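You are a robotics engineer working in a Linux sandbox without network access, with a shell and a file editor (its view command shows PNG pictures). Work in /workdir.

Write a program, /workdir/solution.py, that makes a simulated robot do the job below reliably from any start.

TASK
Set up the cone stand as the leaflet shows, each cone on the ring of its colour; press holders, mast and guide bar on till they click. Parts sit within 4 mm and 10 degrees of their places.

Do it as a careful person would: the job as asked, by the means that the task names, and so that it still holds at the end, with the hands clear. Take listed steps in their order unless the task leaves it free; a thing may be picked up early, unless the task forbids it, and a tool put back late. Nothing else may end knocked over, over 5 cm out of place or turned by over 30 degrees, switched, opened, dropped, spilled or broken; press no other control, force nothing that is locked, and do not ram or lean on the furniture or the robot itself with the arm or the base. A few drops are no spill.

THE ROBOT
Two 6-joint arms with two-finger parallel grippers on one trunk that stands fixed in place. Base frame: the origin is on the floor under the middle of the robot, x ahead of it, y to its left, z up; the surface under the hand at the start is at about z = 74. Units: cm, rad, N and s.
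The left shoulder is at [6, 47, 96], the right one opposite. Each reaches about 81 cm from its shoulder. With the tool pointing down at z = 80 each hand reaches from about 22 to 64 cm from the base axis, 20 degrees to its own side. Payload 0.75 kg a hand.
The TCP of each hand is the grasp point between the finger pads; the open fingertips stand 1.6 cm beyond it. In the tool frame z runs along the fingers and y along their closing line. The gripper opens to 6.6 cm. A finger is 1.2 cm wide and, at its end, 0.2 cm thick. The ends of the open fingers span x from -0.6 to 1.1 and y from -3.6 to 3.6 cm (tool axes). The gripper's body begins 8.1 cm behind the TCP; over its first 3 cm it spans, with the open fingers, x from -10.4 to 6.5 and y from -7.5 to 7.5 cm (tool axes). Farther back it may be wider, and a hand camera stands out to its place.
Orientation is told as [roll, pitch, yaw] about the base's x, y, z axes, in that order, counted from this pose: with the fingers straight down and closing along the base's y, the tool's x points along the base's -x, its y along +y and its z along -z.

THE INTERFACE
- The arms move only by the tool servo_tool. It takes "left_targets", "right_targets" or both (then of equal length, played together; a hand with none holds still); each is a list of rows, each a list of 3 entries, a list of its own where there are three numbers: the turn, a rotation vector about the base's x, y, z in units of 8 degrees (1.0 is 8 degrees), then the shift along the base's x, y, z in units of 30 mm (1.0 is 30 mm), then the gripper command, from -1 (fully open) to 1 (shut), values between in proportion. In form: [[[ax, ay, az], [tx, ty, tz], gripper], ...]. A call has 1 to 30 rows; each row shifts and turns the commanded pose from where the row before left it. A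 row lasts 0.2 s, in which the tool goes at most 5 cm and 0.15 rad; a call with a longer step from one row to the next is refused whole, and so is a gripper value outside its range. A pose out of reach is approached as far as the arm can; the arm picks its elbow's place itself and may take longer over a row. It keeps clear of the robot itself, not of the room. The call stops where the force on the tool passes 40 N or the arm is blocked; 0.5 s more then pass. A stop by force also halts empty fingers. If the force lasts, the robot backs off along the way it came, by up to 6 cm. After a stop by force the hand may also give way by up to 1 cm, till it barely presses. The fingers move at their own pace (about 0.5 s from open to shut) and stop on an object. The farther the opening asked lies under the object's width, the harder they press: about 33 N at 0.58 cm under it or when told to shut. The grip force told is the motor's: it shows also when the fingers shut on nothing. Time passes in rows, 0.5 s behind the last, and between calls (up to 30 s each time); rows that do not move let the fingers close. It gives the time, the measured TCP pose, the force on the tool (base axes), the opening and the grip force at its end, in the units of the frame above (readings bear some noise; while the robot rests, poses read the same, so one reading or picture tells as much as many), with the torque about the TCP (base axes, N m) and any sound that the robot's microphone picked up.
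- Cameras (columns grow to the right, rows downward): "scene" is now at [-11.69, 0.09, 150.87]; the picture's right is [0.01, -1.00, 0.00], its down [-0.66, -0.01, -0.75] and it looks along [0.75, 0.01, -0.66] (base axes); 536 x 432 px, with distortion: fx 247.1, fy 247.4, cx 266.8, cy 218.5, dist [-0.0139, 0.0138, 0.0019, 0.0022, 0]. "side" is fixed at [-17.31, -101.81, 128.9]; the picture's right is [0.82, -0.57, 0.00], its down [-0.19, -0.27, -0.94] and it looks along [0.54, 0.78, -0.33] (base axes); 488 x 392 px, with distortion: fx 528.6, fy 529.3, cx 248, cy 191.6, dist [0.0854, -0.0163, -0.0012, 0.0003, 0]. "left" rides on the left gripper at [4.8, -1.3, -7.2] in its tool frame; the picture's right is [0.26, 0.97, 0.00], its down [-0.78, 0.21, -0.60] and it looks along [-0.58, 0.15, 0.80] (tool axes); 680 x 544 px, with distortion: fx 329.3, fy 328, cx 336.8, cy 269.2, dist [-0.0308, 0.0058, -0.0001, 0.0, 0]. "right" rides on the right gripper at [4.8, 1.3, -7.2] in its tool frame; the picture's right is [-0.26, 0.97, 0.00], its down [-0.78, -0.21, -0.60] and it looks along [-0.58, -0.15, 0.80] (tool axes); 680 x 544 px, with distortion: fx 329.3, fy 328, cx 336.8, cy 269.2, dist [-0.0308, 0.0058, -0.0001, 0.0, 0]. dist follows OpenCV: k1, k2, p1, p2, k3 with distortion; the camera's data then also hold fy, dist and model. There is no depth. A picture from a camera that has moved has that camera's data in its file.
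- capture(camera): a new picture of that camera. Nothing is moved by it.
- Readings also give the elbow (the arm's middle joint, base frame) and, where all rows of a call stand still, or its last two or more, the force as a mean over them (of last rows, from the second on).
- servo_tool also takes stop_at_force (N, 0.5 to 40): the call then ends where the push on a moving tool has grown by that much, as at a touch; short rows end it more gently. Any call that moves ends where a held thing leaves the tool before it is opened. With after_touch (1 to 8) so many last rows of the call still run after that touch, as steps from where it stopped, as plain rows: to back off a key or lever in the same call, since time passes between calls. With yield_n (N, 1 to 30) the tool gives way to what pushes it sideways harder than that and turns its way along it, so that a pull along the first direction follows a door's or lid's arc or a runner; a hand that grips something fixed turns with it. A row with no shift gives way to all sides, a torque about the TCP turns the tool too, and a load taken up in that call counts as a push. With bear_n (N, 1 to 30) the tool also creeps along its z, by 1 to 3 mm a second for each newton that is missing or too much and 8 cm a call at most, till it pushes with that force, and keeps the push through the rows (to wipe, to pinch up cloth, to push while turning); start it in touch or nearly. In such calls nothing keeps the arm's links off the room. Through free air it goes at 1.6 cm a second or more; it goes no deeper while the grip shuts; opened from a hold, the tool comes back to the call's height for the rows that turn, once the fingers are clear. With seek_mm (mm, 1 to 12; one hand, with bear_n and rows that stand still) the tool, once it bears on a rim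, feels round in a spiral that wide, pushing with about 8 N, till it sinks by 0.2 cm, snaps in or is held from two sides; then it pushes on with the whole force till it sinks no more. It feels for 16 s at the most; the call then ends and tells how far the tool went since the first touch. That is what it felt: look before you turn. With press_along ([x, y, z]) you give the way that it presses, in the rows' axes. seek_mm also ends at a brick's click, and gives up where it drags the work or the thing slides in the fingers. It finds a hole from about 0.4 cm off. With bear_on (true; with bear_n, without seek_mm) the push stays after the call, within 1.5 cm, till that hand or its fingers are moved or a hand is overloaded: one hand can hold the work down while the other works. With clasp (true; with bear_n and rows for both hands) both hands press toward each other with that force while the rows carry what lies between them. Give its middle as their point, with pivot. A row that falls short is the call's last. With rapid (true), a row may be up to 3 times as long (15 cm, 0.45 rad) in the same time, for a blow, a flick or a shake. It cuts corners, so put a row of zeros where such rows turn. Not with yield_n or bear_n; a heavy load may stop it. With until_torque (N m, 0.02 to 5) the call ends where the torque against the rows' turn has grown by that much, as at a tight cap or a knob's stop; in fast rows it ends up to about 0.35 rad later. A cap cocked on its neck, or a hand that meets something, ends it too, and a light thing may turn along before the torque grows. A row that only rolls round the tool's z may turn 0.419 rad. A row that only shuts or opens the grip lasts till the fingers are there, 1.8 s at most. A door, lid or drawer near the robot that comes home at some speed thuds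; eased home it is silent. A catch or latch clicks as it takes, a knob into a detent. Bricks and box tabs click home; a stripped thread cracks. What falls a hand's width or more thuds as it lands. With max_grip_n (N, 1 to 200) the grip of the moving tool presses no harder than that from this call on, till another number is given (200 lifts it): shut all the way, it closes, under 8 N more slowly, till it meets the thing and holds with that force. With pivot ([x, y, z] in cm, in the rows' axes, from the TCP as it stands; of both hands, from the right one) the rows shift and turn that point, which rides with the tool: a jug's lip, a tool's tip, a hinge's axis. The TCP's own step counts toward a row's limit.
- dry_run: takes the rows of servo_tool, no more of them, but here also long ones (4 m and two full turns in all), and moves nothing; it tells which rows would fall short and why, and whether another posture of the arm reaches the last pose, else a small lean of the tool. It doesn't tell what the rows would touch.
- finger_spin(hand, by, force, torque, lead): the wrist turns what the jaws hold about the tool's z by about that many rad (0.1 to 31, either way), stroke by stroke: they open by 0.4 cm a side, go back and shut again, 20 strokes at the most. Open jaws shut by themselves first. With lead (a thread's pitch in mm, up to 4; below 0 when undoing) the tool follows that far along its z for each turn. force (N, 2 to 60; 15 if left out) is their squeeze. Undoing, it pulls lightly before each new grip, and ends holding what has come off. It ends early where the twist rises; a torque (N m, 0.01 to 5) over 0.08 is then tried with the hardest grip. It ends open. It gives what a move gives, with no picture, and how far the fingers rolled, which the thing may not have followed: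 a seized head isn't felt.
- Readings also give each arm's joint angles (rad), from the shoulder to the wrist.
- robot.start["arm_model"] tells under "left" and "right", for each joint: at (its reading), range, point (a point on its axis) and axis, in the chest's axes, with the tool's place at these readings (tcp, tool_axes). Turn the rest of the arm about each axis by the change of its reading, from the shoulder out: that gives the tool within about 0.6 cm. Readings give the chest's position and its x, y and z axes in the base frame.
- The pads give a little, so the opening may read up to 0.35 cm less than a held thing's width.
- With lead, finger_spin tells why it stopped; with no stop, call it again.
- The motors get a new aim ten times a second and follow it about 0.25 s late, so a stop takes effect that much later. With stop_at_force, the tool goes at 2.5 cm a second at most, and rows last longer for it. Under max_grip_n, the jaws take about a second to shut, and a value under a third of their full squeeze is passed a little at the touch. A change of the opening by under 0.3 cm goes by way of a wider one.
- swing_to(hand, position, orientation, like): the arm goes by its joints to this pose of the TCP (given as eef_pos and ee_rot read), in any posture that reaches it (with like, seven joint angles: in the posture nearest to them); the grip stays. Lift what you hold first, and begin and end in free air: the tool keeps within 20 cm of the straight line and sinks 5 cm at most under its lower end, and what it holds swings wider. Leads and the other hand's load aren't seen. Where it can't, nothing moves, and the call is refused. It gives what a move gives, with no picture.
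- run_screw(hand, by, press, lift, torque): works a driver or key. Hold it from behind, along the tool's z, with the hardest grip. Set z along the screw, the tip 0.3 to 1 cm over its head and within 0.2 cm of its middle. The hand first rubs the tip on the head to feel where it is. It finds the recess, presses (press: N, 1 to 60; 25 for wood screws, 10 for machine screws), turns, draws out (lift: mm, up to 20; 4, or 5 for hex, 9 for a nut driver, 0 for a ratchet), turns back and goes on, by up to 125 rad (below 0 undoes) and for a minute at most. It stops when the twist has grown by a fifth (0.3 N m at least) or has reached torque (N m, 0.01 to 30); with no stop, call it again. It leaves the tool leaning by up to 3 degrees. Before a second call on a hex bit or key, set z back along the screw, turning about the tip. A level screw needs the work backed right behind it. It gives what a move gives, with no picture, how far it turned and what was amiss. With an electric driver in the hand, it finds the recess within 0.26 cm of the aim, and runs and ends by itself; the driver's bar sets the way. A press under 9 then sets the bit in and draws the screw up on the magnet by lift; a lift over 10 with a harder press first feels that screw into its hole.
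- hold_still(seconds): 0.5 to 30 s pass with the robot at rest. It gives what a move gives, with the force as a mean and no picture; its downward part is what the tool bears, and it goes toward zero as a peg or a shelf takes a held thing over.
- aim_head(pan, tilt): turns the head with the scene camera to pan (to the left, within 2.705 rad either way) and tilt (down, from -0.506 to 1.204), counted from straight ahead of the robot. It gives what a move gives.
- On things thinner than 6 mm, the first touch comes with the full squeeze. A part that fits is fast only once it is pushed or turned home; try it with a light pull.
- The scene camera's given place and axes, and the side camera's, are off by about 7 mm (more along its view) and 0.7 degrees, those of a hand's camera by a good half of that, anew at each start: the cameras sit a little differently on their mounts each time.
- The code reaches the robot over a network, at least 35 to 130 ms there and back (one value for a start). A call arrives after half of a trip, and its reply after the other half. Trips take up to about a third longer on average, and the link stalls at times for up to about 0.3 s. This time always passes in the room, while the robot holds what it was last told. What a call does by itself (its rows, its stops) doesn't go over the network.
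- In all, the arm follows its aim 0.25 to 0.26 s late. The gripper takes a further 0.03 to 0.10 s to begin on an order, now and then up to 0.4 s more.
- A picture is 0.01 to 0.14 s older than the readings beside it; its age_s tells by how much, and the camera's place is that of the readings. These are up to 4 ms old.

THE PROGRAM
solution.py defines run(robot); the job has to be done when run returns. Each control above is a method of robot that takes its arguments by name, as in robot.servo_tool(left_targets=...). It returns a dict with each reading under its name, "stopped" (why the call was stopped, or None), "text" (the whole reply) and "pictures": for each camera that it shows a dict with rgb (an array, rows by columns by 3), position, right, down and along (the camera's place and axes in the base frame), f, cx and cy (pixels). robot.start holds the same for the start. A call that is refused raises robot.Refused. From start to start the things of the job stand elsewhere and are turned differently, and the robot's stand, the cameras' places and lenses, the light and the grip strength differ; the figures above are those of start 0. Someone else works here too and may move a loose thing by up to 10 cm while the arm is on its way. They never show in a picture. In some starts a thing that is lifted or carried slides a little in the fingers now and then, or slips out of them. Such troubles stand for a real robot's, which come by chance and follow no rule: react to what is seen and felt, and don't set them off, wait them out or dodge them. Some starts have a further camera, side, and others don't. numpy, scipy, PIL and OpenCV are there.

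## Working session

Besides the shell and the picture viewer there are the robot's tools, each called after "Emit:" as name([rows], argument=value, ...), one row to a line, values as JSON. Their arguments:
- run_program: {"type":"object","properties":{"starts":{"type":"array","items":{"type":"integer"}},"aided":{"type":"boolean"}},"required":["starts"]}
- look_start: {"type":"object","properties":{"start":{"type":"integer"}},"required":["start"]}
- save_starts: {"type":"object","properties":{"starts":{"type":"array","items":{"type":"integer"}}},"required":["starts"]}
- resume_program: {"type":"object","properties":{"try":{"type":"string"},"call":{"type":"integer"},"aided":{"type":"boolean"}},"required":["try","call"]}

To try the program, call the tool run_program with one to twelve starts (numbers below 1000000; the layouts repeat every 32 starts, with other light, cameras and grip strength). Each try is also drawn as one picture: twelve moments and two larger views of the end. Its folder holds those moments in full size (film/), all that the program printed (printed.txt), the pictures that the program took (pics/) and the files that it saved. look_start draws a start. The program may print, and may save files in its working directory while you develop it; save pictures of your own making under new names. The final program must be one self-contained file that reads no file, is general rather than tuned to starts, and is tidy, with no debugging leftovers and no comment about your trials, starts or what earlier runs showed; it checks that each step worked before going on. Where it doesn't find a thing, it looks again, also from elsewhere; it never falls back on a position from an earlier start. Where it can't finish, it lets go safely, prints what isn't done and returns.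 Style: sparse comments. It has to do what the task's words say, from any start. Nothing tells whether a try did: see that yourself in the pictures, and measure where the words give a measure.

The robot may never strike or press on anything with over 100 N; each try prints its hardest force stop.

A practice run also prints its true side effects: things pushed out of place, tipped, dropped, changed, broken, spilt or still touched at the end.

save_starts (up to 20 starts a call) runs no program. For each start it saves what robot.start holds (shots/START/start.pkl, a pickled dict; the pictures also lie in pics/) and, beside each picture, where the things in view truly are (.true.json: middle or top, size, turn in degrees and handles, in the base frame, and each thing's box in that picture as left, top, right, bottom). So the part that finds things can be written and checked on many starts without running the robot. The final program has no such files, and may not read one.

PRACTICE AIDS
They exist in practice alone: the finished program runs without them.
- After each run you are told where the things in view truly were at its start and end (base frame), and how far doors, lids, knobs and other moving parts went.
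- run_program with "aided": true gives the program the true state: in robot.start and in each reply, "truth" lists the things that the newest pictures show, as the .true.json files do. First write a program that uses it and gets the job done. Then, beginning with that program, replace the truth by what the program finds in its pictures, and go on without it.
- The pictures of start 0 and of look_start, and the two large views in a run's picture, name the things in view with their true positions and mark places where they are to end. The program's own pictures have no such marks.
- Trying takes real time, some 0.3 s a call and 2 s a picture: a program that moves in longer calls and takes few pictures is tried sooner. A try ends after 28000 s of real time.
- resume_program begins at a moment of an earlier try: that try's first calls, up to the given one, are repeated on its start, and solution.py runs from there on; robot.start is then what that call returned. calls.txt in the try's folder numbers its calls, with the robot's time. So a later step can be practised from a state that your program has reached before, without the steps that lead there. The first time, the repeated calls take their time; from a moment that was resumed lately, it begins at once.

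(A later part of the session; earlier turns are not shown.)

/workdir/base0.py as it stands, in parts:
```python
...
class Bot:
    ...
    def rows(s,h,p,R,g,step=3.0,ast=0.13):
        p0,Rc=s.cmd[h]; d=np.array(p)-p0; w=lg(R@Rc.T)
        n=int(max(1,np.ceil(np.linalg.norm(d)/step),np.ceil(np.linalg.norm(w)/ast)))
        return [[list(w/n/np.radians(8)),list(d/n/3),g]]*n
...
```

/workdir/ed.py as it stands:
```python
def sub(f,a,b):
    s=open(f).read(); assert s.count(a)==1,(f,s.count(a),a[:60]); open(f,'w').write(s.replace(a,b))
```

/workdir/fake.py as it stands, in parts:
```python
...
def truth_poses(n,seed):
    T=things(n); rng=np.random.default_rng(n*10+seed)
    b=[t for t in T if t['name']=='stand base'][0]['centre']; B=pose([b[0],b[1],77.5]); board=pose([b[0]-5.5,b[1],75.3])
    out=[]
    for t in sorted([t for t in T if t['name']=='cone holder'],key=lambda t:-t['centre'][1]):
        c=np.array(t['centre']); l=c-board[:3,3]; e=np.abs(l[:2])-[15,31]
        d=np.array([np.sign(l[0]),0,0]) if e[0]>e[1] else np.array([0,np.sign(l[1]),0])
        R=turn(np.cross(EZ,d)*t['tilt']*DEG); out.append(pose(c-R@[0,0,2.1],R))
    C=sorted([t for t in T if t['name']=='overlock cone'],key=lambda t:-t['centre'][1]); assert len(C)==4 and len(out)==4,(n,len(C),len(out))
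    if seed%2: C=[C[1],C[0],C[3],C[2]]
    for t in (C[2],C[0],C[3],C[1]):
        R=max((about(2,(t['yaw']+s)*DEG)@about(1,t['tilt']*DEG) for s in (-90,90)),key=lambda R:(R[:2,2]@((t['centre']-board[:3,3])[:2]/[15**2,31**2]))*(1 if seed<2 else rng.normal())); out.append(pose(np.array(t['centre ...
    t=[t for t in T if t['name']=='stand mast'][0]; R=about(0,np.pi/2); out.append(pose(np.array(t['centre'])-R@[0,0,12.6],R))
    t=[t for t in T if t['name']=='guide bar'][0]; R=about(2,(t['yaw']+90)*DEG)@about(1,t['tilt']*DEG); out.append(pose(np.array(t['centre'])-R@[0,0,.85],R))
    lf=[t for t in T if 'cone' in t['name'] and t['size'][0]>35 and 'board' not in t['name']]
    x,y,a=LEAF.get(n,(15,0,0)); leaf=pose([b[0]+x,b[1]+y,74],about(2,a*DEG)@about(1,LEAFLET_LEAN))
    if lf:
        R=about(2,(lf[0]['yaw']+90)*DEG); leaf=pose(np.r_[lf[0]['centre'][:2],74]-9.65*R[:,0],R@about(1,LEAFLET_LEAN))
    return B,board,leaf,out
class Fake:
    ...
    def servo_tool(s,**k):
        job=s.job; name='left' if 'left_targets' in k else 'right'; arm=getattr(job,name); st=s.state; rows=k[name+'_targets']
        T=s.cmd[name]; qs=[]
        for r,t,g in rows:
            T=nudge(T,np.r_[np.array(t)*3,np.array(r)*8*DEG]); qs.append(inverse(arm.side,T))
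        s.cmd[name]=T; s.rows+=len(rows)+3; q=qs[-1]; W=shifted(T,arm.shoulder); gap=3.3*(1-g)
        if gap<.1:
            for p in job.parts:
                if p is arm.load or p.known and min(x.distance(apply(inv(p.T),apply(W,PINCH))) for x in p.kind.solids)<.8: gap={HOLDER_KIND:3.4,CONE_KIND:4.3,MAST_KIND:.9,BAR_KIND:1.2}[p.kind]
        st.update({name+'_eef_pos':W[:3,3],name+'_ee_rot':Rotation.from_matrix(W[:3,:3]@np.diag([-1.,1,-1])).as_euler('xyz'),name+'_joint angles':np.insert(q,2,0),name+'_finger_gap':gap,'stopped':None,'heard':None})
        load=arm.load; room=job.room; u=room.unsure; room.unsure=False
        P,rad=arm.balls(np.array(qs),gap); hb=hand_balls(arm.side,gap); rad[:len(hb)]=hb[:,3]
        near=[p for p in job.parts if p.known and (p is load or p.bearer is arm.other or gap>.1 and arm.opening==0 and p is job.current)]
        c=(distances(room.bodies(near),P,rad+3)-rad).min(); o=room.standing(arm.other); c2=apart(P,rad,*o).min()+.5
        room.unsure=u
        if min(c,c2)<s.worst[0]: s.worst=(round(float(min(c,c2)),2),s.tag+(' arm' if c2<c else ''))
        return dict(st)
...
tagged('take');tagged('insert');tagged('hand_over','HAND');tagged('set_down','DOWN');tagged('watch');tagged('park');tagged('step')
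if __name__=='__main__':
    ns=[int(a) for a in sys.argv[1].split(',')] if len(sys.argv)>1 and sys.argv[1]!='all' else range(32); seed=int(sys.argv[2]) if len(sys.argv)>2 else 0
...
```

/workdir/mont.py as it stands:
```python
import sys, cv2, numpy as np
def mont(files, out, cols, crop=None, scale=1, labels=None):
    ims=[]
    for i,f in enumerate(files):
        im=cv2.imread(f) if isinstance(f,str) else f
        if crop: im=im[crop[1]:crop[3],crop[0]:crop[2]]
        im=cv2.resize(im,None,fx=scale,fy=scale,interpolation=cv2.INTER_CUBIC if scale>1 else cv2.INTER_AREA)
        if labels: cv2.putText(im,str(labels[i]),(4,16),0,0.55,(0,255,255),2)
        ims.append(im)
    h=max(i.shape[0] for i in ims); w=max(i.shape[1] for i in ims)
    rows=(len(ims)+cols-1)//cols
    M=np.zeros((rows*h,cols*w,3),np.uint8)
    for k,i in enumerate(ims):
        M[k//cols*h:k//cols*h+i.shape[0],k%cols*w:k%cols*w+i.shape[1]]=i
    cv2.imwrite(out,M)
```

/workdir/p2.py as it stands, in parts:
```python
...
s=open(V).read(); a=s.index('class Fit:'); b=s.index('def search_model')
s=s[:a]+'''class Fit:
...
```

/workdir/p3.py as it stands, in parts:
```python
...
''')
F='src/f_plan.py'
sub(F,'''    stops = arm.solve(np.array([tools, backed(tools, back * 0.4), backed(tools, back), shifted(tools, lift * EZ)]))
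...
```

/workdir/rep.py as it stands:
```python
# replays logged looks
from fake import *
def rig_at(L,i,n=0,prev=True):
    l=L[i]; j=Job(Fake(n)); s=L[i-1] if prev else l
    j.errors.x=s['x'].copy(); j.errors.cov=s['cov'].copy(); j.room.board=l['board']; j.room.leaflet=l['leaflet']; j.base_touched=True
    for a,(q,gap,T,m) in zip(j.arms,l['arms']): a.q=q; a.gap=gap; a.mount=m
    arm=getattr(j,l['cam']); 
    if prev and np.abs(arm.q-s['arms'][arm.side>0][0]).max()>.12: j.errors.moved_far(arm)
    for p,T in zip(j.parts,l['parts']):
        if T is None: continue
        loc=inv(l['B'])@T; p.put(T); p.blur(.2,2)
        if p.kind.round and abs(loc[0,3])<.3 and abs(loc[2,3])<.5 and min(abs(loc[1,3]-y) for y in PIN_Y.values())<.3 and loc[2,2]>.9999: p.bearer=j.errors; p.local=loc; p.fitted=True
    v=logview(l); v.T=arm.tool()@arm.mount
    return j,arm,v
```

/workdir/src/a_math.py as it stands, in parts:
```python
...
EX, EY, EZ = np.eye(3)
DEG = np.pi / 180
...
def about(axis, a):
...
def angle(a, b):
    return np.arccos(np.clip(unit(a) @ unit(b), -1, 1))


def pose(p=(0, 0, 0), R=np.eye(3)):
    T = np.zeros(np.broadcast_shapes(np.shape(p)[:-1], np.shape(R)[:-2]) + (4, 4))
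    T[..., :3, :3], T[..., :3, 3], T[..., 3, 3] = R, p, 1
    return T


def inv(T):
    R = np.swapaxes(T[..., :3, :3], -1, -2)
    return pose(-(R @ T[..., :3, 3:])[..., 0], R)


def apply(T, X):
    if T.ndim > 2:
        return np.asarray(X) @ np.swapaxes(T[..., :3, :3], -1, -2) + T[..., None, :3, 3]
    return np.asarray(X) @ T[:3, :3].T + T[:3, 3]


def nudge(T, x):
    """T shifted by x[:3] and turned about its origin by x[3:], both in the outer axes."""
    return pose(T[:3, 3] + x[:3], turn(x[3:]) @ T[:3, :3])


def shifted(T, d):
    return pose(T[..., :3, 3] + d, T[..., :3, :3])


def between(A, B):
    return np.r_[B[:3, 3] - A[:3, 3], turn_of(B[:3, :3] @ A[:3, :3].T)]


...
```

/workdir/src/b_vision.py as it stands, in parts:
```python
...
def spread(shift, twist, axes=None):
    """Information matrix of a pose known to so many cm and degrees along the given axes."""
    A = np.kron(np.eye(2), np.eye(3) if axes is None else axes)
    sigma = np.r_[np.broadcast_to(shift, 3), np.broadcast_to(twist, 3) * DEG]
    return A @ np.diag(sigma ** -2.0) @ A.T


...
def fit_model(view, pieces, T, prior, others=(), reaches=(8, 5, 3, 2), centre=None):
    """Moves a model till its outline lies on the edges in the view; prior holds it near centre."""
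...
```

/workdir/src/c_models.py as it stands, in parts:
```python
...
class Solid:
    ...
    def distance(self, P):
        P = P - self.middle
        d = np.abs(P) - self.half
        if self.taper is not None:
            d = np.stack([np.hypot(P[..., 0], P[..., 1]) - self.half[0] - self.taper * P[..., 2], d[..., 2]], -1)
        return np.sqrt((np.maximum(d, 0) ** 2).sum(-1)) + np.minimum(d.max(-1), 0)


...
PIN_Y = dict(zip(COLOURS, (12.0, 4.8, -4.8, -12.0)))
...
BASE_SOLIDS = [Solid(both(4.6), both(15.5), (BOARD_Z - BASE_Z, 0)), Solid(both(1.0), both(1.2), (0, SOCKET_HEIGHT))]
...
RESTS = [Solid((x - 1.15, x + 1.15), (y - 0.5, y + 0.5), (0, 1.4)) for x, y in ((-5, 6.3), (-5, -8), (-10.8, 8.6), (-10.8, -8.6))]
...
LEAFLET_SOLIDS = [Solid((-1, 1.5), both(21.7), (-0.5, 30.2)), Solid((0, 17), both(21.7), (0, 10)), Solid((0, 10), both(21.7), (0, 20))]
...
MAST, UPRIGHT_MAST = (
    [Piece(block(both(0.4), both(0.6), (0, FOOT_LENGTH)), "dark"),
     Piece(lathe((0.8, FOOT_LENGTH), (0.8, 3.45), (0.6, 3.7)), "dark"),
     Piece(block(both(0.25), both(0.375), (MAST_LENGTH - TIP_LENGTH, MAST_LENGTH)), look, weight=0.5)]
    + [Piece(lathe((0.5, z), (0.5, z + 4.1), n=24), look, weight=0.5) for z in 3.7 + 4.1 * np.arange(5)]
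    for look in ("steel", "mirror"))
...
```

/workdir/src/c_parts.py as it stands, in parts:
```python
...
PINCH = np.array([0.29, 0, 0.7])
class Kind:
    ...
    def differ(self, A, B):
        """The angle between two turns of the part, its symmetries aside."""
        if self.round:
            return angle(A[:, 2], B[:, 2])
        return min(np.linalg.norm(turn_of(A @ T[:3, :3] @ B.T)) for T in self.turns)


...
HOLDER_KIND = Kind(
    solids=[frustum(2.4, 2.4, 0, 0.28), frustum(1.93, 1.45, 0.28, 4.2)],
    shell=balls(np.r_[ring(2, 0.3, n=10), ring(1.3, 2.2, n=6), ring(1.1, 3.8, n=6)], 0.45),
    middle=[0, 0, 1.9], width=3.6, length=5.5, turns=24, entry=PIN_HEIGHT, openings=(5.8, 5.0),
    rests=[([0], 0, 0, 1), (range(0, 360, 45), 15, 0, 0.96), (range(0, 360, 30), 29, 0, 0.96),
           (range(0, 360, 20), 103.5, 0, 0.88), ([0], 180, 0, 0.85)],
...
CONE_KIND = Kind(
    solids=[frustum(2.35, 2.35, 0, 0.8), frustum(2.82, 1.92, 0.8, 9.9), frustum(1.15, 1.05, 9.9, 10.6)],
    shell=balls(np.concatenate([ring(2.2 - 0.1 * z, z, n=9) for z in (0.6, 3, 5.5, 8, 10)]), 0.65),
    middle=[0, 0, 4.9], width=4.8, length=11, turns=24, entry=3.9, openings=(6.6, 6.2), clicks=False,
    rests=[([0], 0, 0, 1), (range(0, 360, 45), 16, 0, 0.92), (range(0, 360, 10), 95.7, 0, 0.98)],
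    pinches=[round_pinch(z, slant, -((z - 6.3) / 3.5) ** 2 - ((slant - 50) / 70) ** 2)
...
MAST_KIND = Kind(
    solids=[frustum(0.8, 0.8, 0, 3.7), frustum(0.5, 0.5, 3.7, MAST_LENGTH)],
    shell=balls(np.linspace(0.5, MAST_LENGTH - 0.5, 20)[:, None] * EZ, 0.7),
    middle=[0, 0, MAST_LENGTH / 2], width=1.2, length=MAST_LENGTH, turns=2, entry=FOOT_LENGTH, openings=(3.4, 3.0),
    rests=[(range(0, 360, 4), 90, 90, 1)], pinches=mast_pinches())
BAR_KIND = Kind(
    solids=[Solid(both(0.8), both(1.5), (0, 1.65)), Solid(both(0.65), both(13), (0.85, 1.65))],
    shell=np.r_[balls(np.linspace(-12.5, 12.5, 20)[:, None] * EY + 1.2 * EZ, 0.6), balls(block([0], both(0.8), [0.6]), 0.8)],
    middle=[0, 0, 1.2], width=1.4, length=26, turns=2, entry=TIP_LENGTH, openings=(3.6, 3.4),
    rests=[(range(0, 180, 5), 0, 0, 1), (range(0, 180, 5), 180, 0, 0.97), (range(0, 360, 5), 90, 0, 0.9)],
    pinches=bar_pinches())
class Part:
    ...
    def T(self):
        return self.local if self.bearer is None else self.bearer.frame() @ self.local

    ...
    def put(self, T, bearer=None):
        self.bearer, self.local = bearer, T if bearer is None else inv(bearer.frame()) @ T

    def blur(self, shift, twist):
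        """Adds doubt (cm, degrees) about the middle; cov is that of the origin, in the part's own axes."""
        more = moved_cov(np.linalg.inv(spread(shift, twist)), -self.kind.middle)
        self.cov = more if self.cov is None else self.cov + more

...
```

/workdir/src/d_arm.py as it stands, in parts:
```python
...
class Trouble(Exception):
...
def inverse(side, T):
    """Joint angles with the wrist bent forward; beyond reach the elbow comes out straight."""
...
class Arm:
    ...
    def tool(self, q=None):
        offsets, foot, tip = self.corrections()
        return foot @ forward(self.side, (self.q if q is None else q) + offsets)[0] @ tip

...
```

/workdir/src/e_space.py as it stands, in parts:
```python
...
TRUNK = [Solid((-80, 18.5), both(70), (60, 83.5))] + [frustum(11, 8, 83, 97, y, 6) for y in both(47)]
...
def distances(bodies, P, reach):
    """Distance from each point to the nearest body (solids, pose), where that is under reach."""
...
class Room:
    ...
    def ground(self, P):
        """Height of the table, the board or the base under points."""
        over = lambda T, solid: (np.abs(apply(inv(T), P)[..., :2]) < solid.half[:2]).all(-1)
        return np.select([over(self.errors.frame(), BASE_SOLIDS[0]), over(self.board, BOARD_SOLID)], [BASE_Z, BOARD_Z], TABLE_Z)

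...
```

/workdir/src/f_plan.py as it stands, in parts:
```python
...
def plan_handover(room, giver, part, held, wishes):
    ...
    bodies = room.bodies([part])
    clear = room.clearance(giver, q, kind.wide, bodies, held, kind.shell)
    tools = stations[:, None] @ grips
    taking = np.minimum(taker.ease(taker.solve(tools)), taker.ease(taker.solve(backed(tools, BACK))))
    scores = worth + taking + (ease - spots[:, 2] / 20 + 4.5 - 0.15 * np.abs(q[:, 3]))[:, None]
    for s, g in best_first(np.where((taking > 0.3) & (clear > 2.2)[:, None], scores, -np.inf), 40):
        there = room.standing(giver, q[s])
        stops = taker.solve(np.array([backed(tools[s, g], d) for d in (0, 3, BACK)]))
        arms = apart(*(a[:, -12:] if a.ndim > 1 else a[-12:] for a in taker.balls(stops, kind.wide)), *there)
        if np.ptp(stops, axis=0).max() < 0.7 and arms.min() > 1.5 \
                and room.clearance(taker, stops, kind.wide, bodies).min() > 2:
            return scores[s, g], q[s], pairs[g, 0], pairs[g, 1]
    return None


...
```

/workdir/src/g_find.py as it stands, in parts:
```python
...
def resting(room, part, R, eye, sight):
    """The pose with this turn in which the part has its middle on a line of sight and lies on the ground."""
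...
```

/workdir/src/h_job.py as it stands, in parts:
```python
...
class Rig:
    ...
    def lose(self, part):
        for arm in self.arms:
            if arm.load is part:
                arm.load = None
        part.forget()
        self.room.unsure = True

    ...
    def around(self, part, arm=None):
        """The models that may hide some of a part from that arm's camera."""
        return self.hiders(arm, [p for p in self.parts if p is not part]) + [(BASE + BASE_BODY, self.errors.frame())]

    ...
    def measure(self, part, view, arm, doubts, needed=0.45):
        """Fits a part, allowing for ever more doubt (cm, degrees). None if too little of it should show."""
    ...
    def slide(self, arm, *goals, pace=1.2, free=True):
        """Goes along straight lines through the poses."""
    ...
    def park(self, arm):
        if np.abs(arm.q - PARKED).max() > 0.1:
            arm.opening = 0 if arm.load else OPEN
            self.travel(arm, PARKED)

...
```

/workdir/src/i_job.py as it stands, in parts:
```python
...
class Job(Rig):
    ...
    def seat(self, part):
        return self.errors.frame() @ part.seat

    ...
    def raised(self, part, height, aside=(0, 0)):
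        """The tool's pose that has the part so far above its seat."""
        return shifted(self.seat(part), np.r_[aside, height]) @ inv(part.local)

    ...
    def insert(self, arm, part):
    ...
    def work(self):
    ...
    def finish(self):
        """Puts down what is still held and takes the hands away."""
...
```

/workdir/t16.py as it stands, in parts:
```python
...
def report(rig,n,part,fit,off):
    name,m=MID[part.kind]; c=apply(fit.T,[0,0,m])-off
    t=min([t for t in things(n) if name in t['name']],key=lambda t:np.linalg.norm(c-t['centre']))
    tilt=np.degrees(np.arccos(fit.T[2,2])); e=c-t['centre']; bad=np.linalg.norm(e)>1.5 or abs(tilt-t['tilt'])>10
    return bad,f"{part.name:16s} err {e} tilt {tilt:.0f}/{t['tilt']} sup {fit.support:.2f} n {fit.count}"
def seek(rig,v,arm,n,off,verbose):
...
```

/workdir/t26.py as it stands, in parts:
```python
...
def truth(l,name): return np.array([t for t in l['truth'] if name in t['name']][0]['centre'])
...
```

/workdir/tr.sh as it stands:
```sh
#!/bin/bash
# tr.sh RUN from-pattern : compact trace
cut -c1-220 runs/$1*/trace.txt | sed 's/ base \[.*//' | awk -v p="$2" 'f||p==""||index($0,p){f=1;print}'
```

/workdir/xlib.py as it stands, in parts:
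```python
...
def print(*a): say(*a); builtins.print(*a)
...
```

```bash
cd /workdir && python3 - <<'E'
from ed import sub
sub('src/f_plan.py',"a[:, -12:] if a.ndim > 1 else a[-12:]","a[:, -11:] if a.ndim > 1 else a[-11:]")
E
cat src/g_find.py | sed -n 1,200p; ./tr.sh 022_start14 2>&1 | sed -n 1,70p | cut -c1-170
```

```text
# ---------------------------------------------------------------- finding things anywhere in a picture

BOARD_COLOUR = np.array([175, 140, 106])
LACKS = {"yellow": (-0.15, -0.05, 1), "green": (1, 0.5, 0.92), "red": (0.15, 0.93, 1), "blue": (1, 0.58, 0.08)}


def grown(mask, pixels):
    return cv2.dilate(mask, cv2.getStructuringElement(cv2.MORPH_ELLIPSE, (2 * int(pixels) + 1,) * 2))


def likeness_at(view, look, X):
    uv = view.project(X)
    return sample(view.likeness(look), uv) * view.open_at(uv)


def guess_base(view):
    """The pose in which the base's four colour rings, each with white round it, best match the picture."""
    step = 0.4
    xs, ys = np.arange(24, 82, step), np.arange(-45, 45, step)
    grid = np.stack([*np.meshgrid(xs, ys, indexing="ij"), np.full((len(xs), len(ys)), BASE_Z)], -1)
    plan, radius = np.log(sample(view.rgb, view.project(grid)) + 6), np.hypot(*np.mgrid[-11:12, -11:12]) * step

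    def mean(image, inner, outer):
        band = ((radius > inner) & (radius < outer)).astype(np.float32)
        return cv2.filter2D(image, -1, band / band.sum())

    lack = mean(plan, 3.7, 4.4) - mean(plan, 2.4, 3.1)
    white = mean(likeness_at(view, "white", grid), 3.7, 4.4) * soft(np.linalg.norm(lack, axis=-1), 0.02, 0.15)
    rings = {colour: white * soft(unit(lack) @ unit(np.array(LACKS[colour])), 0.85, 0.97) for colour in COLOURS}
    best = 1.1, None
    for yaw in np.arange(-180, 180, 2) * DEG:
        total = sum(np.roll(rings[colour], np.round([y * np.sin(yaw) / step, -y * np.cos(yaw) / step]).astype(int), (0, 1))
                    for colour, y in PIN_Y.items())
        total = cv2.GaussianBlur(total, (0, 0), 1.5)
        if total.max() > best[0]:
            best = total.max(), pose(grid.reshape(-1, 3)[total.argmax()], about(2, yaw))
    return best[1]


def colour_gain(view, board):
    """Gains that give the bare board its usual colour in this camera."""
    uv = view.project(apply(board, block(np.arange(-13, 14.0), np.r_[-29:-16, 17:30], [0])))
    uv = uv[view.open_at(uv)]
    if len(uv) < 100:
        return view.gain
    colours = sample(view.rgb, uv[None])[0]
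    colours = colours[np.abs(np.log(colours + 6) - np.median(np.log(colours + 6), 0)).max(1) < 0.2]
    return view.gain * BOARD_COLOUR / np.median(colours, 0) if len(colours) > 60 else view.gain


def find_board(view, base):
    """The board that the base stands on."""
    T = base @ pose([-5.5, 0, BOARD_Z - BASE_Z])
    fit = fit_model(view, BOARD, T, spread((2, 2, 0.05), (0.1, 0.1, 3)), [(BASE_BODY, base)], (12, 8, 5, 3, 2))
    return fit.T if fit.support > 0.6 and np.linalg.norm(between(T, fit.T)[:3]) > 2 else T


def find_leaflet(view, board):
    """The leaflet's pose, by its white face against the table."""
    x, y, yaw = (a.ravel() for a in np.meshgrid(np.arange(12, 45, 1.5), np.arange(-30, 31, 1.5), np.arange(-40, 41, 5) * DEG))
    T = board @ pose(np.c_[x, y, np.full(len(x), TABLE_Z - BOARD_Z)], about(2, yaw) @ about(1, LEAFLET_LEAN))
    rim = lambda d: np.r_[block([0], np.linspace(-18, 18, 7), (d, 29.7 - d)), block([0], both(21 - d), (4, 11, 18, 25))]
    inside, outside = (likeness_at(view, "white", apply(T, rim(d))).mean(1) for d in (1, -2))
    best = np.argmax(inside - outside)
    if inside[best] - outside[best] < 0.2:
        raise Trouble("the leaflet wasn't found")
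    return fit_model(view, LEAFLET, T[best], spread((2, 2, 0.1), (0.3, 1, 5)), (), (6, 4, 2)).T


def filled(view, pieces, T, others):
    """How much of a model's visible face has its look."""
    X, _, K = outline(view, pieces, T, others)
    shares = []
    for k in np.unique(K):
        look = pieces[k].look
        if look in COLOURS + ("dark",):
            inner = apply(T, 0.6 * X[K == k] + 0.4 * pieces[k].points.mean(0))
            inner = inner[in_sight(view, inner, [([p for p in pieces if p.look != look], T), *others])]
            shares += list(sample(view.likeness(look), view.project(inner)[None])[0]) if len(inner) else []
    return np.mean(shares) if len(shares) > 8 else 0.5


def hub_shown(view, T, others):
    """How much of the outline of the bar's hub meets an edge; it tells which side is up."""
    X, N, K = outline(view, BAR, T, others)
    if np.sum(K == 0) < 15:
        return np.nan
    offset, quality = find_edges(view, BAR, K, view.project(apply(T, X)), N, 2)
    return np.mean(((quality > 0.15) & (np.abs(offset) < 1.2))[K == 0])


def marked(view, pieces, T):
    """From -1 to 1: whether the holes that face the camera show."""
    shown = []
    for piece in pieces:
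        if piece.look == "darker":
            middle = piece.points.mean(0)
            inner, outer = (view.project(apply(T, middle + k * (piece.points - middle))) for k in (0.5, 1.25 + 0.3 / np.ptp(piece.points[:, 0])))
            if unit(view.eye - apply(T, middle)) @ T[:3, :3] @ piece.facing > 0.3 and view.open_at(outer).all():
                inner, outer = (sample(view.likeness("level"), uv[None]).mean() for uv in (inner, outer))
                shown.append(2 * soft(outer - inner, 0.05, 0.3) - 1)
    return np.mean(shown) if shown else 0.0


def resting(room, part, R, eye, sight):
    """The pose with this turn in which the part has its middle on a line of sight and lies on the ground."""
    P, height = (np.concatenate([p.points for p in part.pieces]) - part.kind.middle) @ R.T, BOARD_Z + 2
    for _ in range(3):
        middle = eye + sight * (height - eye[2]) / min(sight[2], -1e-3)
        height = (room.ground(middle + P) - P[:, 2]).max()
    middle = eye + sight * (height - eye[2]) / min(sight[2], -1e-3)
    return pose(middle - R @ part.kind.middle, R)


def match_shape(view, room, part, evidence, spot):
    """The poses, with their likings, in which a part that rests near a spot best covers the evidence."""
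    kind = part.kind
    body = [p for p in part.pieces if p.facing is None and p.look != "grey"]
    small, cut = view.patch(spot, 1.05 * kind.length + 1, min(45 / kind.length + 1.5, 7))
    evidence = cut(evidence)
    placed = lambda R, pixel: resting(room, part, R, view.eye, small.rays(pixel)[0])

    def match(R, liking, pixel):
        shape = cv2.erode(small.paint(small.blank(), body, placed(R, pixel)), np.ones((2, 2)))
        u, v, w, h = cv2.boundingRect(shape)
        if not w:
            return -np.inf, 0, R, liking, pixel
        sums = cv2.matchTemplate(evidence, shape[v:v + h, u:u + w].astype(np.float32), cv2.TM_CCORR)
        _, most, _, at = cv2.minMaxLoc(sums)
        return most * liking, most / shape.sum(), R, liking, pixel + np.array(at) - [u, v]

    score, chosen = lambda trial: trial[0], []
    for trial in sorted((match(R, liking, small.project(spot)) for R, liking in kind.rests), key=score, reverse=True):
        if len(chosen) < 5 and all(kind.differ(trial[2], other[2]) > 0.24 for other in chosen):
            chosen.append(trial)
    chosen = [max((match(about(2, a * DEG) @ R, liking, pixel) for a in (-3.5, -1.7, 0, 1.7, 3.5)), key=score)
              for _, _, R, liking, pixel in chosen]
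    most = max(map(score, chosen))
    return [(placed(R, pixel), liking) for covered, share, R, liking, pixel in chosen if covered > 0.7 * most and share > 0.25]


def find_part(view, room, part, others, unseen, count=1):
    """Fits of a part wherever it lies in the picture, best first. unseen masks what tells nothing."""
    kind, found = part.kind, []
    evidence = (view.likeness(part.look) * 1.7 - 0.7) * (unseen == 0)
    scale = view.K[0, 0] / (view.eye[2] - BOARD_Z)
    peaks = cv2.GaussianBlur(evidence, (0, 0), kind.width * scale / 4)
    for _ in range(count + 3):
        _, most, _, at = cv2.minMaxLoc(peaks)
        if most < 0.25 or sum(fit.support > 0.65 for fit in found) >= count:
            break
        fits = []
        for T, liking in match_shape(view, room, part, evidence, view.at_height(at, BOARD_Z + kind.width / 2)[0]):
            cov = moved_cov(np.linalg.inv(spread((1, 1, 0.4 if kind.round else 1), 7)), -T[:3, :3] @ kind.middle)
            fit = fit_model(view, part.pieces, T, np.linalg.inv(cov), others, (np.clip(scale, 4, 14), 5, 3, 2, 2))
            if fit.count > 12 and fit.support > 0.45 and filled(view, part.pieces, fit.T, others) > 0.45:
                fits.append(((fit.support + 0.1 * marked(view, part.pieces, fit.T)) * liking * fit.count ** 0.3, fit))
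        cv2.circle(peaks, at, int(max(kind.width, 5) * scale * 0.6), 0, -1)
        if fits:
            found.append(max(fits, key=lambda pair: pair[0])[1])
            taken = grown(view.paint(view.blank(), part.pieces, found[-1].T), 0.5 * scale + 1) > 0
            peaks[taken], evidence[taken] = 0, np.minimum(evidence[taken], 0)
    return sorted(found, key=lambda fit: -fit.support * fit.count ** 0.3)


def find_clues(view, unseen):
    """Points on the table round each patch that is unlike wood, the largest patch first."""
    odd = cv2.morphologyEx(((view.likeness("odd") > 0.5) & (unseen == 0)).astype(np.uint8), cv2.MORPH_CLOSE, np.ones((3, 3)))
    _, labels, stats, _ = cv2.connectedComponentsWithStats(odd)
    clues = []
    for k in 1 + np.argsort(-stats[1:, cv2.CC_STAT_AREA]):
        pixels = np.argwhere(labels == k)[:, ::-1]
        if len(pixels) >= 14:
            clues.append(view.at_height(pixels[np.random.default_rng(0).permutation(len(pixels))[:24]], BOARD_Z + 2))
    return clues
[0 t0 r0] find_base 
  look 0 scene
  look 1 left base True 1.42 7.1  0.1s
      new hol true [55.8, 25.1, 77.4] tilt 0/1 err [-0.73 -0.84  0.13]
      new hol true [35.7, -20.6, 76.8] tilt 22/23 err [ 0.46 -0.71  0.19]
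      new red true [40.6, -12.4, 80.6] tilt 0/0 err [ 0.12 -1.1  -0.02]
      new mas true [47.5, 5.6, 76.6] tilt 90/90 err [-0.29 -1.2  -0.3 ]
  look 2 left base True 0.83 1.8 mas+0.89 0.3s
  look 3 right base True 0.86 1.5 red+0.92 mas+0.82 0.3s
      new yel true [55.9, -14.7, 80.6] tilt 0/0 err [-0.59 -0.55  0.1 ]
      new gre true [52.8, 39.8, 79.3] tilt 0/2 err [-0.46 -1.06  0.11]
      new blu true [43.6, 27.1, 80.6] tilt 0/0 err [-0.41 -0.59  0.05]
  look 4 right base True 0.09 0.1 yel+0.87 mas+0.84 0.3s
[13 t35 r39] search 
  look 5 scene
  look 6 right base True 0.08 0.2 red+0.97 blu+0.98 mas+0.77 0.6s
      new hol true [37.7, 38.4, 76.8] tilt 21/23 err [-0.45 -1.33  0.6 ]
      new gui true [37.7, 6.5, 76.1] tilt 0/1 err [-0.47 -0.44  0.04]
  look 7 right base None 0.0 0.0 hol+0.97 red+0.91 mas+0.92 0.3s
      new hol true [47.3, -28.0, 76.1] tilt 0/0 err [-0.65 -0.5   0.07]
    choose_grip the mast: 2.06 left pinch [-0.13  0.48 16.5 ] z [ 0.26 -0.97 -0.  ] toolz [ 0.27 -0.   -0.96]
[21 t57 r61] take left the mast
  look 8 left base True 0.31 0.2 hol+0.73 yel+0.76 red+0.60 mas+0.96 gui+0.66 1.1s
        mas true [47.5, 5.6, 76.6] tilt 90/90 err [-0.44 -0.32 -0.  ]
    slide left: F [-3.7, 5.1, 1.1] gap 3.38
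    slide left: F [1.2, -2.3, 0.0] gap 3.38
    slide left: F [1.4, -1.8, -0.6] gap 0.87
  look 9 left base True 0.05 0.1 mas+0.97 gui+0.74 0.4s
        mas true [47.4, 5.7, 80.7] tilt 90/90 err [-0.34 -0.38  0.03]
[28 t72 r79] insert left the mast
  look 10 left base None 0.0 0.0 mas+0.77 0.4s
        mas true [58.0, 5.4, 94.1] tilt 0/0 err [-0.26 -0.3   0.05]
  look 11 right base True 0.21 0.2 hol+0.90 mas+0.90 0.3s
        mas true [58.0, 5.5, 94.1] tilt 0/0 err [-0.31 -0.44 -0.04]
  look 12 right base True 0.05 0.2 mas+0.72 0.4s
        mas true [57.9, 5.5, 94.1] tilt 0/0 err [-0.37 -0.5   0.09]
    slide left: F [0.8, -0.5, -1.4] gap 0.87 off [0.02 0.05 3.28] true [58.1, 5.6, 93.5] tilt 1/0 err [-0.4  -0.46  0.08]
  look 13 right base True 0.04 0.0 mas+0.70 0.5s
        mas true [58.1, 5.6, 93.5] tilt 1/0 err [-0.39 -0.43  0.09]
    lower left the mast: F [-1.4, 1.3, -1.8] gap 0.87 off [0.   0.14 1.63] true [58.3, 5.5, 91.8] tilt 1/1 err [-0.43 -0.39  0.12]
  look 14 right base True 0.0 0.0 mas+0.96 0.8s
        mas true [58.3, 5.5, 91.8] tilt 1/7 err [ 0.67 -0.24  0.04]
    slide left: F [0.1, 0.6, 1.5] gap 0.88 off [ 0.11 -0.04  0.65] true [57.2, 5.4, 90.9] tilt 4/1 err [ 0.71 -0.18  0.05]
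    push 4: F [-0.4, 0.2, 10.3] moved [-0.04 -0.03 -0.02]
    push 8: F [1.1, 0.2, 14.4] moved [ 0.03  0.01 -0.1 ]
    push 13: F [1.9, -0.2, 15.3] moved [ 0.04  0.2  -1.19]
    push 19: F [3.3, -1.6, 14.0] moved [ 0.1   0.37 -1.27]
    push 26: F [5.5, -0.6, 14.6] moved [ 0.07  0.5  -1.72]
    press left the mast: F [5.5, -0.6, 14.6] gap 0.87 off [-0.4   2.19 -3.73] true [57.2, 5.9, 90.5] tilt 4/4 err [ 0.74  0.67 -3.97]
Trouble: the mast didn't click
    >> heard None stopped stopped in row 13 (left hand): the arm was blocked; the commanded pose is now the measured one
  look 15 left base None 0.0 0.0 yel+0.60 mas+0.67 0.7s
        mas true [57.4, 5.9, 90.5] tilt 4/9 err [-0.75  0.68 -3.97]
[51 t120 r154] insert left the mast
  look 16 left base None 0.0 0.0 mas+0.77 0.3s
        mas true [57.9, 5.0, 98.3] tilt 8/1 err [-0.4   0.04 -4.22]
  look 17 right base True 0.05 0.1 hol+0.91 mas-0.35 0.7s
        mas true [57.9, 5.0, 98.3] tilt 7/1 err [-0.38  0.04 -4.14]
  look 18 right base True 0.04 0.0 mas-0.31 0.6s
        mas true [57.9, 5.0, 98.4] tilt 7/1 err [-0.39  0.04 -4.22]
    slide left: F [1.6, -1.0, -0.9] gap 0.85 off [0.03 0.15 3.07] true [58.0, 5.1, 97.6] tilt 7/0 err [-0.44  0.09 -4.23]
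  look 19 right base True 0.01 0.0 mas-0.29 0.5s
        mas true [58.0, 5.1, 97.6] tilt 8/0 err [-0.44  0.09 -4.23]
    lower left the mast: F [1.1, 0.4, -0.9] gap 0.85 off [-0.17  0.19  1.31] true [58.1, 5.0, 95.8] tilt 6/2 err [-0.5   0.08 -4.2 ]
  look 20 right base True 0.01 0.0 mas-0.26 0.7s
        mas true [58.1, 5.0, 95.8] tilt 6/2 err [-0.5   0.08 -4.2 ]
    slide left: F [-1.6, 0.2, -0.6] gap 0.85 off [-0.2   0.09  0.06] true [57.8, 5.0, 94.5] tilt 7/0 err [-0.42  0.11 -4.14]
    push 4: F [0.2, 0.3, 0.8] moved [-0.13  0.09 -1.33]
    push 8: F [0.6, -0.1, 4.3] moved [-0.05  0.02 -0.72]
    push 13: F [-1.7, 0.6, 11.5] moved [-0.01  0.09 -0.05]
```

```bash
cd /workdir && cat > rp2.py <<'E'
# replays measure() for held mast/bar with the logged prior; prints error against truth
from rep import *
def truthof(l,name):
    c=[t for t in l['truth'] if name in t['name']]; return c[0] if c else None
for run in sys.argv[1].split(','):
    L=log(run); n=int(run.split('start')[1])%32
    for i,l in enumerate(L):
        if l['tool'] is None or 'before' not in l: continue
        for k,name,mid in ((8,'mast',12.6),(9,'bar',.85)):
            T0,cov=l['before'][k]
            if T0 is None or l['parts'][k] is None or T0[2,3]<77.6: continue
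            j,arm,v=rig_at(L,i,0,False); p=j.parts[k]
            holder=min(j.arms,key=lambda a:min(s.distance(apply(inv(T0),apply(a.tool(),PINCH))) for s in p.kind.solids))
            held=min(s.distance(apply(inv(T0),apply(holder.tool(),PINCH))) for s in p.kind.solids)<1.2 and holder.gap<2
            if not held: continue
            # the prior was logged before the base update: carry it along with the hand
            if holder is arm:
                jp,ap,_=rig_at(L,i,0,True); T0=arm.tool()@inv(ap.tool())@T0
            else:
                jp,ap,_=rig_at(L,i,0,True); T0=holder.tool()@inv(ap.other.tool())@T0
            p.put(T0,holder); p.cov=cov
            same=i and L[i-1]['cam']==l['cam'] and np.abs(L[i-1]['arms'][arm.side>0][0]-arm.q).max()<.01
            doubts=[(0.05,0.7),(0.3,4),(0.8,12)] if holder is arm else [(0.08,0.3),(0.3,2),(0.9,10)] if same else [(0.3,2),(0.9,10)]
            r=j.measure(p,v,arm,doubts)
            t=truthof(l,name); b=truthof(l,'stand base')
            if not t or r is None: continue
            e=lambda T:(apply(T,[0,0,mid])-t['centre'],round(np.degrees(angle(T[:3,2],EZ))))
            fit=fit_model(v,UPRIGHT_MAST if k==8 and p.T[2,2]>.9 else p.pieces,p.T,spread(.001,.01),j.around(p,arm),(2,))
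            print(run[:3],run[9:],i,name,'own' if holder is arm else 'obs*' if same else 'obs',r,f'{fit.support:.2f}','true tilt',t['tilt'],'old',*e(l['parts'][k]),'new',*e(p.T))
E
python3 rp2.py 022_start14,022_start15 2>&1 | tail -60 | cut -c1-160
```

```text
022 14 9 mast own True 0.97 true tilt 90 old [-0.34 -0.38  0.03] 90 new [-0.36 -0.37  0.03] 90
022 14 10 mast own True 0.94 true tilt 0 old [-0.26 -0.3   0.05] 0 new [-0.28 -0.27  0.05] 1
022 14 11 mast obs True 0.95 true tilt 0 old [-0.31 -0.44 -0.04] 0 new [-0.24 -0.39 -0.  ] 1
022 14 12 mast obs True 0.94 true tilt 0 old [-0.37 -0.5   0.09] 0 new [-0.29 -0.45  0.1 ] 0
022 14 13 mast obs* True 0.93 true tilt 1 old [-0.39 -0.43  0.09] 0 new [-0.38 -0.4   0.09] 0
022 14 14 mast obs* True 0.83 true tilt 1 old [ 0.67 -0.24  0.04] 7 new [-0.42 -0.44  0.09] 1
022 14 16 mast own True 0.95 true tilt 8 old [-0.4   0.04 -4.22] 1 new [-0.4   0.03 -4.21] 0
022 14 17 mast obs False 0.17 true tilt 7 old [-0.38  0.04 -4.14] 1 new [-0.38  0.04 -4.14] 1
022 14 18 mast obs False 0.17 true tilt 7 old [-0.39  0.04 -4.22] 1 new [-0.39  0.04 -4.22] 1
022 14 19 mast obs* False 0.18 true tilt 8 old [-0.44  0.09 -4.23] 0 new [-0.44  0.09 -4.23] 0
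022 14 20 mast obs* False 0.18 true tilt 6 old [-0.5   0.08 -4.2 ] 2 new [-0.5   0.08 -4.2 ] 2
022 15 10 mast own True 0.99 true tilt 90 old [0.35 0.47 0.05] 90 new [0.33 0.46 0.04] 90
022 15 11 mast own True 0.91 true tilt 0 old [ 0.46  0.57 -0.05] 0 new [ 0.45  0.56 -0.02] 0
022 15 12 mast obs True 0.96 true tilt 0 old [ 0.48  0.65 -0.01] 1 new [ 0.48  0.65 -0.02] 0
022 15 13 mast obs True 0.84 true tilt 0 old [0.52 0.54 0.02] 0 new [0.48 0.54 0.01] 1
022 15 14 mast obs* True 0.85 true tilt 1 old [0.51 0.6  0.08] 0 new [0.51 0.61 0.07] 0
022 15 15 mast obs* True 0.84 true tilt 1 old [0.47 0.6  0.02] 0 new [0.48 0.61 0.01] 1
022 15 17 bar own True 0.87 true tilt 3 old [0.4  0.35 0.67] 176 new [ 0.39  0.3  -0.11] 4
022 15 18 bar own True 0.83 true tilt 42 old [0.44 0.94 0.49] 139 new [ 0.33  0.43 -0.1 ] 42
022 15 19 bar obs True 0.67 true tilt 42 old [0.55 0.96 0.54] 137 new [ 0.4   0.46 -0.03] 43
022 15 20 bar own True 0.76 true tilt 42 old [0.5  0.77 0.54] 134 new [0.49 0.78 0.54] 135
022 15 21 bar own True 0.74 true tilt 175 old [ 0.51  0.49 -0.58] 1 new [ 0.49  0.49 -0.59] 1
022 15 22 bar obs True 0.88 true tilt 175 old [ 0.36  0.61 -0.65] 3 new [ 0.41  0.55 -0.01] 175
022 15 23 bar obs True 0.68 true tilt 175 old [ 0.33  0.56 -0.76] 6 new [ 0.23  0.61 -0.05] 172
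022 15 24 bar obs* True 0.69 true tilt 178 old [ 0.16  0.67 -0.67] 0 new [0.23 0.69 0.02] 178
022 15 25 bar obs* True 0.76 true tilt 176 old [ 0.12  0.58 -0.59] 2 new [0.18 0.67 0.11] 179
022 15 26 bar own True 0.92 true tilt 135 old [-0.15  2.46 -6.02] 9 new [ 0.36  1.08 -0.64] 45
022 15 27 bar own True 0.97 true tilt 126 old [ 0.07  3.4  -5.55] 0 new [ 0.39  1.15 -0.41] 54
022 15 28 bar obs False 0.03 true tilt 126 old [ 0.07  3.38 -5.64] 0 new [ 0.07  3.38 -5.64] 0
022 15 29 bar obs False 0.14 true tilt 126 old [ 0.06  3.38 -5.72] 0 new [ 0.06  3.38 -5.72] 0
022 15 30 bar obs* False 0.05 true tilt 126 old [ 0.05  3.41 -5.68] 0 new [ 0.05  3.41 -5.68] 0
022 15 31 bar obs* False 0.14 true tilt 127 old [-0.22  3.37 -5.79] 2 new [-0.22  3.37 -5.79] 2
022 15 32 bar own True 0.94 true tilt 135 old [-0.23  2.54 -6.04] 9 new [ 0.3   1.14 -0.61] 45
022 15 33 bar own True 0.75 true tilt 125 old [ 0.04  3.44 -5.74] 0 new [ 0.32  1.35 -0.76] 51
022 15 34 bar obs False 0.05 true tilt 126 old [ 0.01  3.48 -5.64] 0 new [ 0.01  3.48 -5.64] 0
022 15 35 bar obs False 0.10 true tilt 126 old [-0.01  3.48 -5.7 ] 0 new [-0.01  3.48 -5.7 ] 0
022 15 36 bar obs* False 0.09 true tilt 125 old [ 0.03  3.51 -5.71] 0 new [ 0.03  3.51 -5.71] 0
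022 15 37 bar obs* False 0.02 true tilt 126 old [-0.13  3.39 -5.68] 2 new [-0.13  3.39 -5.68] 2
022 15 38 bar own False 0.10 true tilt 140 old [ 1.91  1.21 -6.22] 14 new [ 1.91  1.21 -6.22] 14
```

```bash
cd /workdir && cat > fault.py <<'E'
# stand-in with its own truth and random faults: finds exceptions and loops in the recovery code
from fake import *
import dev
GAP={HOLDER_KIND:3.4,CONE_KIND:4.3,MAST_KIND:.9,BAR_KIND:1.2}
class Real:
    def __init__(s,kind,T,look): s.kind=kind; s.T=T; s.hands={}; s.locked=False; s.look=look; s.seated=False
class FaultRobot(Fake):
    def hold_still(s,**k): return dict(s.state,heard=None,stopped=None)
    def servo_tool(s,**k):
        job=s.job; rng=job.rng; name='left' if 'left_targets' in k else 'right'; arm=getattr(job,name); st=s.state; rows=k[name+'_targets']
        assert 1<=len(rows)<=30
        T=T0=s.cmd[name]; stop=None
        if len(rows)>6 and rng.random()<job.p*.01: rows=rows[:rng.integers(1,len(rows))]; stop='blocked'; job.notes.append('<stop>')
        for r,t,g in rows:
            assert np.linalg.norm(r)*8*DEG<=.15 and np.linalg.norm(t)*3<=5 and -1<=g<=1,(r,t,g)
            T=nudge(T,np.r_[np.array(t)*3,np.array(r)*8*DEG])
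        s.cmd[name]=T; s.rows+=len(rows)+3; q=inverse(arm.side,T); W=shifted(T,arm.shoulder); gap=3.3*(1-g); far=np.linalg.norm(between(T0,T)[:3])
        mine=[r for r in job.real if name in r.hands]
        if gap<.1 and not mine and st[name+'_finger_gap']>.1:
            mine=[r for r in job.real if min(x.distance(apply(inv(r.T),apply(W,PINCH))) for x in r.kind.solids)<.8][:1]
            if mine and rng.random()<job.p*.05: mine=[]; job.notes.append('<miss>')
            for r in mine: r.hands[name]=inv(W)@r.T
        for r in mine:
            if gap>=.1:
                del r.hands[name]
                if not r.hands and not r.locked: job.land(r)
            else:
                if not r.locked: r.T=W@r.hands[name]; r.seated=False
                gap=GAP[r.kind]
                if far>2 and len(r.hands)==1 and not r.locked:
                    u=rng.random()
                    if u<job.p*.03: del r.hands[name]; gap=0; job.notes.append('<drop>'); job.land(r,True)
                    elif u<job.p*.08:
                        d=rng.normal(size=2)*.4; r.hands[name]=pose(PINCH+[d[0],0,d[1]],about(1,rng.normal()*10*DEG))@pose(-PINCH)@r.hands[name]; r.T=W@r.hands[name]; job.notes.append('<slide>')
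        if far>10 and rng.random()<job.p*.02:
            r=job.real[rng.integers(10)]
            if not r.hands and not r.locked and not r.seated: job.notes.append('<someone>'); job.land(r,True,5)
        st.update({name+'_eef_pos':W[:3,3],name+'_ee_rot':Rotation.from_matrix(W[:3,:3]@np.diag([-1.,1,-1])).as_euler('xyz'),name+'_joint angles':np.insert(q,2,0),name+'_finger_gap':gap,'stopped':stop,'heard':None})
        return dict(st)
class FaultJob(FakeJob):
    def __init__(s,n,seed,p):
        super().__init__(n,seed%2); s.robot.__class__=FaultRobot; s.p=p; s.rng=np.random.default_rng(1000*seed+n)
        s.real=[Real(p.kind,T,p.look) for p,T in zip(s.parts,s.truth[3])]
    def land(s,r,fall=False,far=3):
        B=s.truth[0]; l=inv(B)@r.T; k=r.kind; part=s.parts[s.real.index(r)]
        if r.T[2,2]>.97 and k.round and abs(l[0,3])<.6 and min(abs(l[1,3]-y) for y in PIN_Y.values())<.6 and l[2,3]<4:
            r.T=B@pose([0,min(PIN_Y.values(),key=lambda y:abs(y-l[1,3])),.28 if k is CONE_KIND else .1]); r.seated=True; return
        P=apply(r.T,np.concatenate([p.points for p in part.pieces]))
        if not fall and (P[:,2]-s.room.ground(P)).min()<1.2: return
        if not fall: s.notes.append('<FELL>')
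        for i in range(400):
            R=k.rests[s.rng.integers(len(k.rests))][0]
            if .3<abs(R[2,2])<.99 and k.round and R[2,2]>0: continue
            m=apply(r.T,k.middle)+np.r_[s.rng.normal(size=2)*(far+i/30),0]; T=resting(s.room,part,R,m+50*EZ,-EZ); S=apply(T,k.shell[:,:3])
            bodies=[(x.kind.solids,x.T) for x in s.real if x is not r]+[(BASE_SOLIDS,B),(RESTS,s.room.board),(LEAFLET_SOLIDS,s.room.leaflet),(TRUNK,pose())]
            if distances(bodies,S,3).min()>.8 and np.ptp(s.room.ground(S))==0 and apply(inv(s.room.board),S)[:,0].min()>-19: break
        r.T=T; r.seated=False
    def twin(s,p):
        c=[r for r in s.real if r.kind is p.kind and r.look==p.look]; r=min(c,key=lambda r:np.linalg.norm(apply(r.T,r.kind.middle)-p.middle))
        T=min((r.T@t for t in p.kind.turns),key=lambda T:np.abs(T-p.T).sum())
        return T if np.linalg.norm(apply(T,p.kind.middle)-p.middle)<(2.5 if p.loose else 6) and p.kind.differ(T[:3,:3],p.T[:3,:3])<.7 else None
    def measure(s,p,view,arm,*a):
        T=s.twin(p)
        if T is None or s.rng.random()<s.p*.05:
            if T is None and p.loose: s.lose(p)
            return False
        p.put(T,p.bearer); p.cov=None; p.blur(.1,1); return True
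    def look(s,arm,*w):
        v=types.SimpleNamespace(base=s.rng.random()>s.p*.03,found={})
        for p in s.parts:
            if p.known and (p.bearer in s.arms or p in w or p.loose and np.linalg.norm(p.middle-arm.tool()[:3,3])<22): v.found[p]=s.measure(p,v,arm)
        return v
    def search(s,needed):
        s.notes.append('SEARCH')
        for a in s.arms: s.park(a)
        for r in s.real:
            c=[p for p in s.parts if p.kind is r.kind and p.look==r.look]
            if not r.seated and not r.locked and not any(p.known and np.linalg.norm(p.middle-apply(r.T,r.kind.middle))<2.5 for p in c):
                for p in [p for p in c if not p.known][:1]: p.put(r.T); p.blur(.3,3)
        s.room.unsure=False
        for p in needed:
            if not p.known: raise Trouble(p.name+" wasn't found")
    def press(s,arm,part,eye):
        s.slide(arm,s.raised(part,0)); r=[r for r in s.real if arm.name in r.hands]
        if part.kind.clicks and r and s.rng.random()>s.p*.15 and np.linalg.norm(r[0].T[:3,3]-s.seat(part)[:3,3])<.6: arm.heard.append('snap'); r[0].locked=True; r[0].T=s.seat(part)
    def choose_grip(s,part):
        r=Job.choose_grip(s,part); nm=part.name.split()[1][:3]; s.notes.append(f'{nm}:{r[1].name[0].upper()}{r[0]:.0f}' if r else nm+':NONE'); return r
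    enter=Job.enter
    def inspect(s,p,arm=None):
        r=super().inspect(p,arm)
        if not r: s.notes.append('INSPECT-')
        return r
if __name__=='__main__':
    for n in [int(a) for a in sys.argv[1].split(',')]:
        t0=time.process_time(); j=FaultJob(n,int(sys.argv[2]),float(sys.argv[3])); dev.print=lambda *a,**k: j.notes.append('!'+str(a[-1]).replace('the ','').replace(' ','_')); j.work(); j.finish()
        print(n,'OK  ' if all(p.fitted for p in j.parts) else 'FAIL','real' if all(r.locked or r.seated and r.kind is CONE_KIND for r in j.real) else 'NOTREAL',' '.join(j.notes),f'| sim {j.robot.rows*.2:.0f} cpu {time.process_time()-t0:.0f}',flush=True)
E
cat > faults.sh <<'E'
#!/bin/bash
export OMP_NUM_THREADS=1 OPENBLAS_NUM_THREADS=1
timeout 560 python3 fault.py $1 $3 $4 > v/f0.txt 2>&1 & timeout 560 python3 fault.py $2 $3 $4 > v/f1.txt 2>&1; wait; cat v/f0.txt v/f1.txt | sed 's/hol://g' | cut -c1-${5:-700} | head -40
E
chmod +x faults.sh; ./faults.sh 0,2,4,6 1,3,5,7 0 1
```

```text
0 OK   real SEARCH L5 SEARCH L6 R5 L5 !a_holder_didn't_click R5 <stop> !right_arm_was_stopped:_blocked red:R5 <stop> !right_arm_was_stopped:_blocked red:R6 gre:L5 blu:L3 <drop> !blue_cone_slipped_out_of_hand SEARCH yel:R3 <slide> HAND <drop> !yellow_cone_slipped_out_of_hand SEARCH blu:L3 HAND mas:L2 <miss> !hand_missed_mast SEARCH mas:L2 HAND gui:L1 HAND !guide_bar_didn't_click | sim 683 cpu 16
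2 OK   real SEARCH L5 R5 !a_holder_didn't_click R5 <slide> L5 !a_holder_didn't_click gre:L5 red:R5 blu:L3 HAND yel:R2 HAND <slide> mas:R3 !mast_didn't_click gui:R3 | sim 551 cpu 13
4 OK   real SEARCH R5 L5 <slide> R5 <slide> L5 <stop> !left_arm_was_stopped:_blocked L5 gre:L5 <slide> red:R5 SEARCH red:R6 yel:L5 blu:L2 <slide> HAND mas:R3 <slide> <stop> !right_arm_was_stopped:_blocked DOWN mas:R4 gui:L1 <slide> | sim 485 cpu 18
6 OK   real SEARCH R5 <slide> L5 <miss> !hand_missed_a_holder SEARCH L6 L5 !a_holder_didn't_click R5 red:R5 gre:L5 blu:L3 <miss> !hand_missed_blue_cone HAND yel:R3 <slide> HAND mas:L2 HAND gui:R1 HAND | sim 614 cpu 15
1 OK   real SEARCH L5 R5 L5 R5 !a_holder_didn't_click gre:L5 red:R5 <slide> yel:R4 blu:L3 !blue_cone_wasn't_seen_in_other_hand HAND <drop> !blue_cone_slipped_out_of_hand SEARCH blu:R5 mas:R3 <someone> SEARCH mas:R3 <slide> gui:R4 | sim 575 cpu 22
3 OK   real SEARCH R5 L5 L5 R5 red:R5 gre:L5 <stop> !left_arm_was_stopped:_blocked gre:L6 <stop> !left_arm_was_stopped:_blocked blu:L5 <drop> !blue_cone_slipped_out_of_hand SEARCH blu:L3 HAND yel:R3 <miss> !hand_missed_yellow_cone <stop> !left_arm_was_stopped:_blocked HAND mas:L3 gui:L4 <slide> HAND <stop> !right_arm_was_stopped:_blocked | sim 602 cpu 20
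5 OK   real SEARCH R5 <slide> L5 <someone> L5 <someone> !a_holder_didn't_click SEARCH R5 SEARCH R-10 DOWN R3 yel:R5 blu:L4 red:R5 <miss> !hand_missed_red_cone SEARCH red:R6 <stop> !right_arm_was_stopped:_blocked red:R6 gre:L2 <slide> HAND mas:R3 gui:L4 | sim 573 cpu 24
7 OK   real SEARCH L5 <drop> !a_holder_slipped_out_of_hand INSPECT- SEARCH L6 L5 R5 <someone> R5 !a_holder_didn't_click blu:L5 SEARCH gre:L5 <slide> red:R5 yel:R3 HAND <slide> mas:L2 HAND gui:L4 <miss> !hand_missed_guide_bar SEARCH gui:L4 <slide> | sim 579 cpu 15
```

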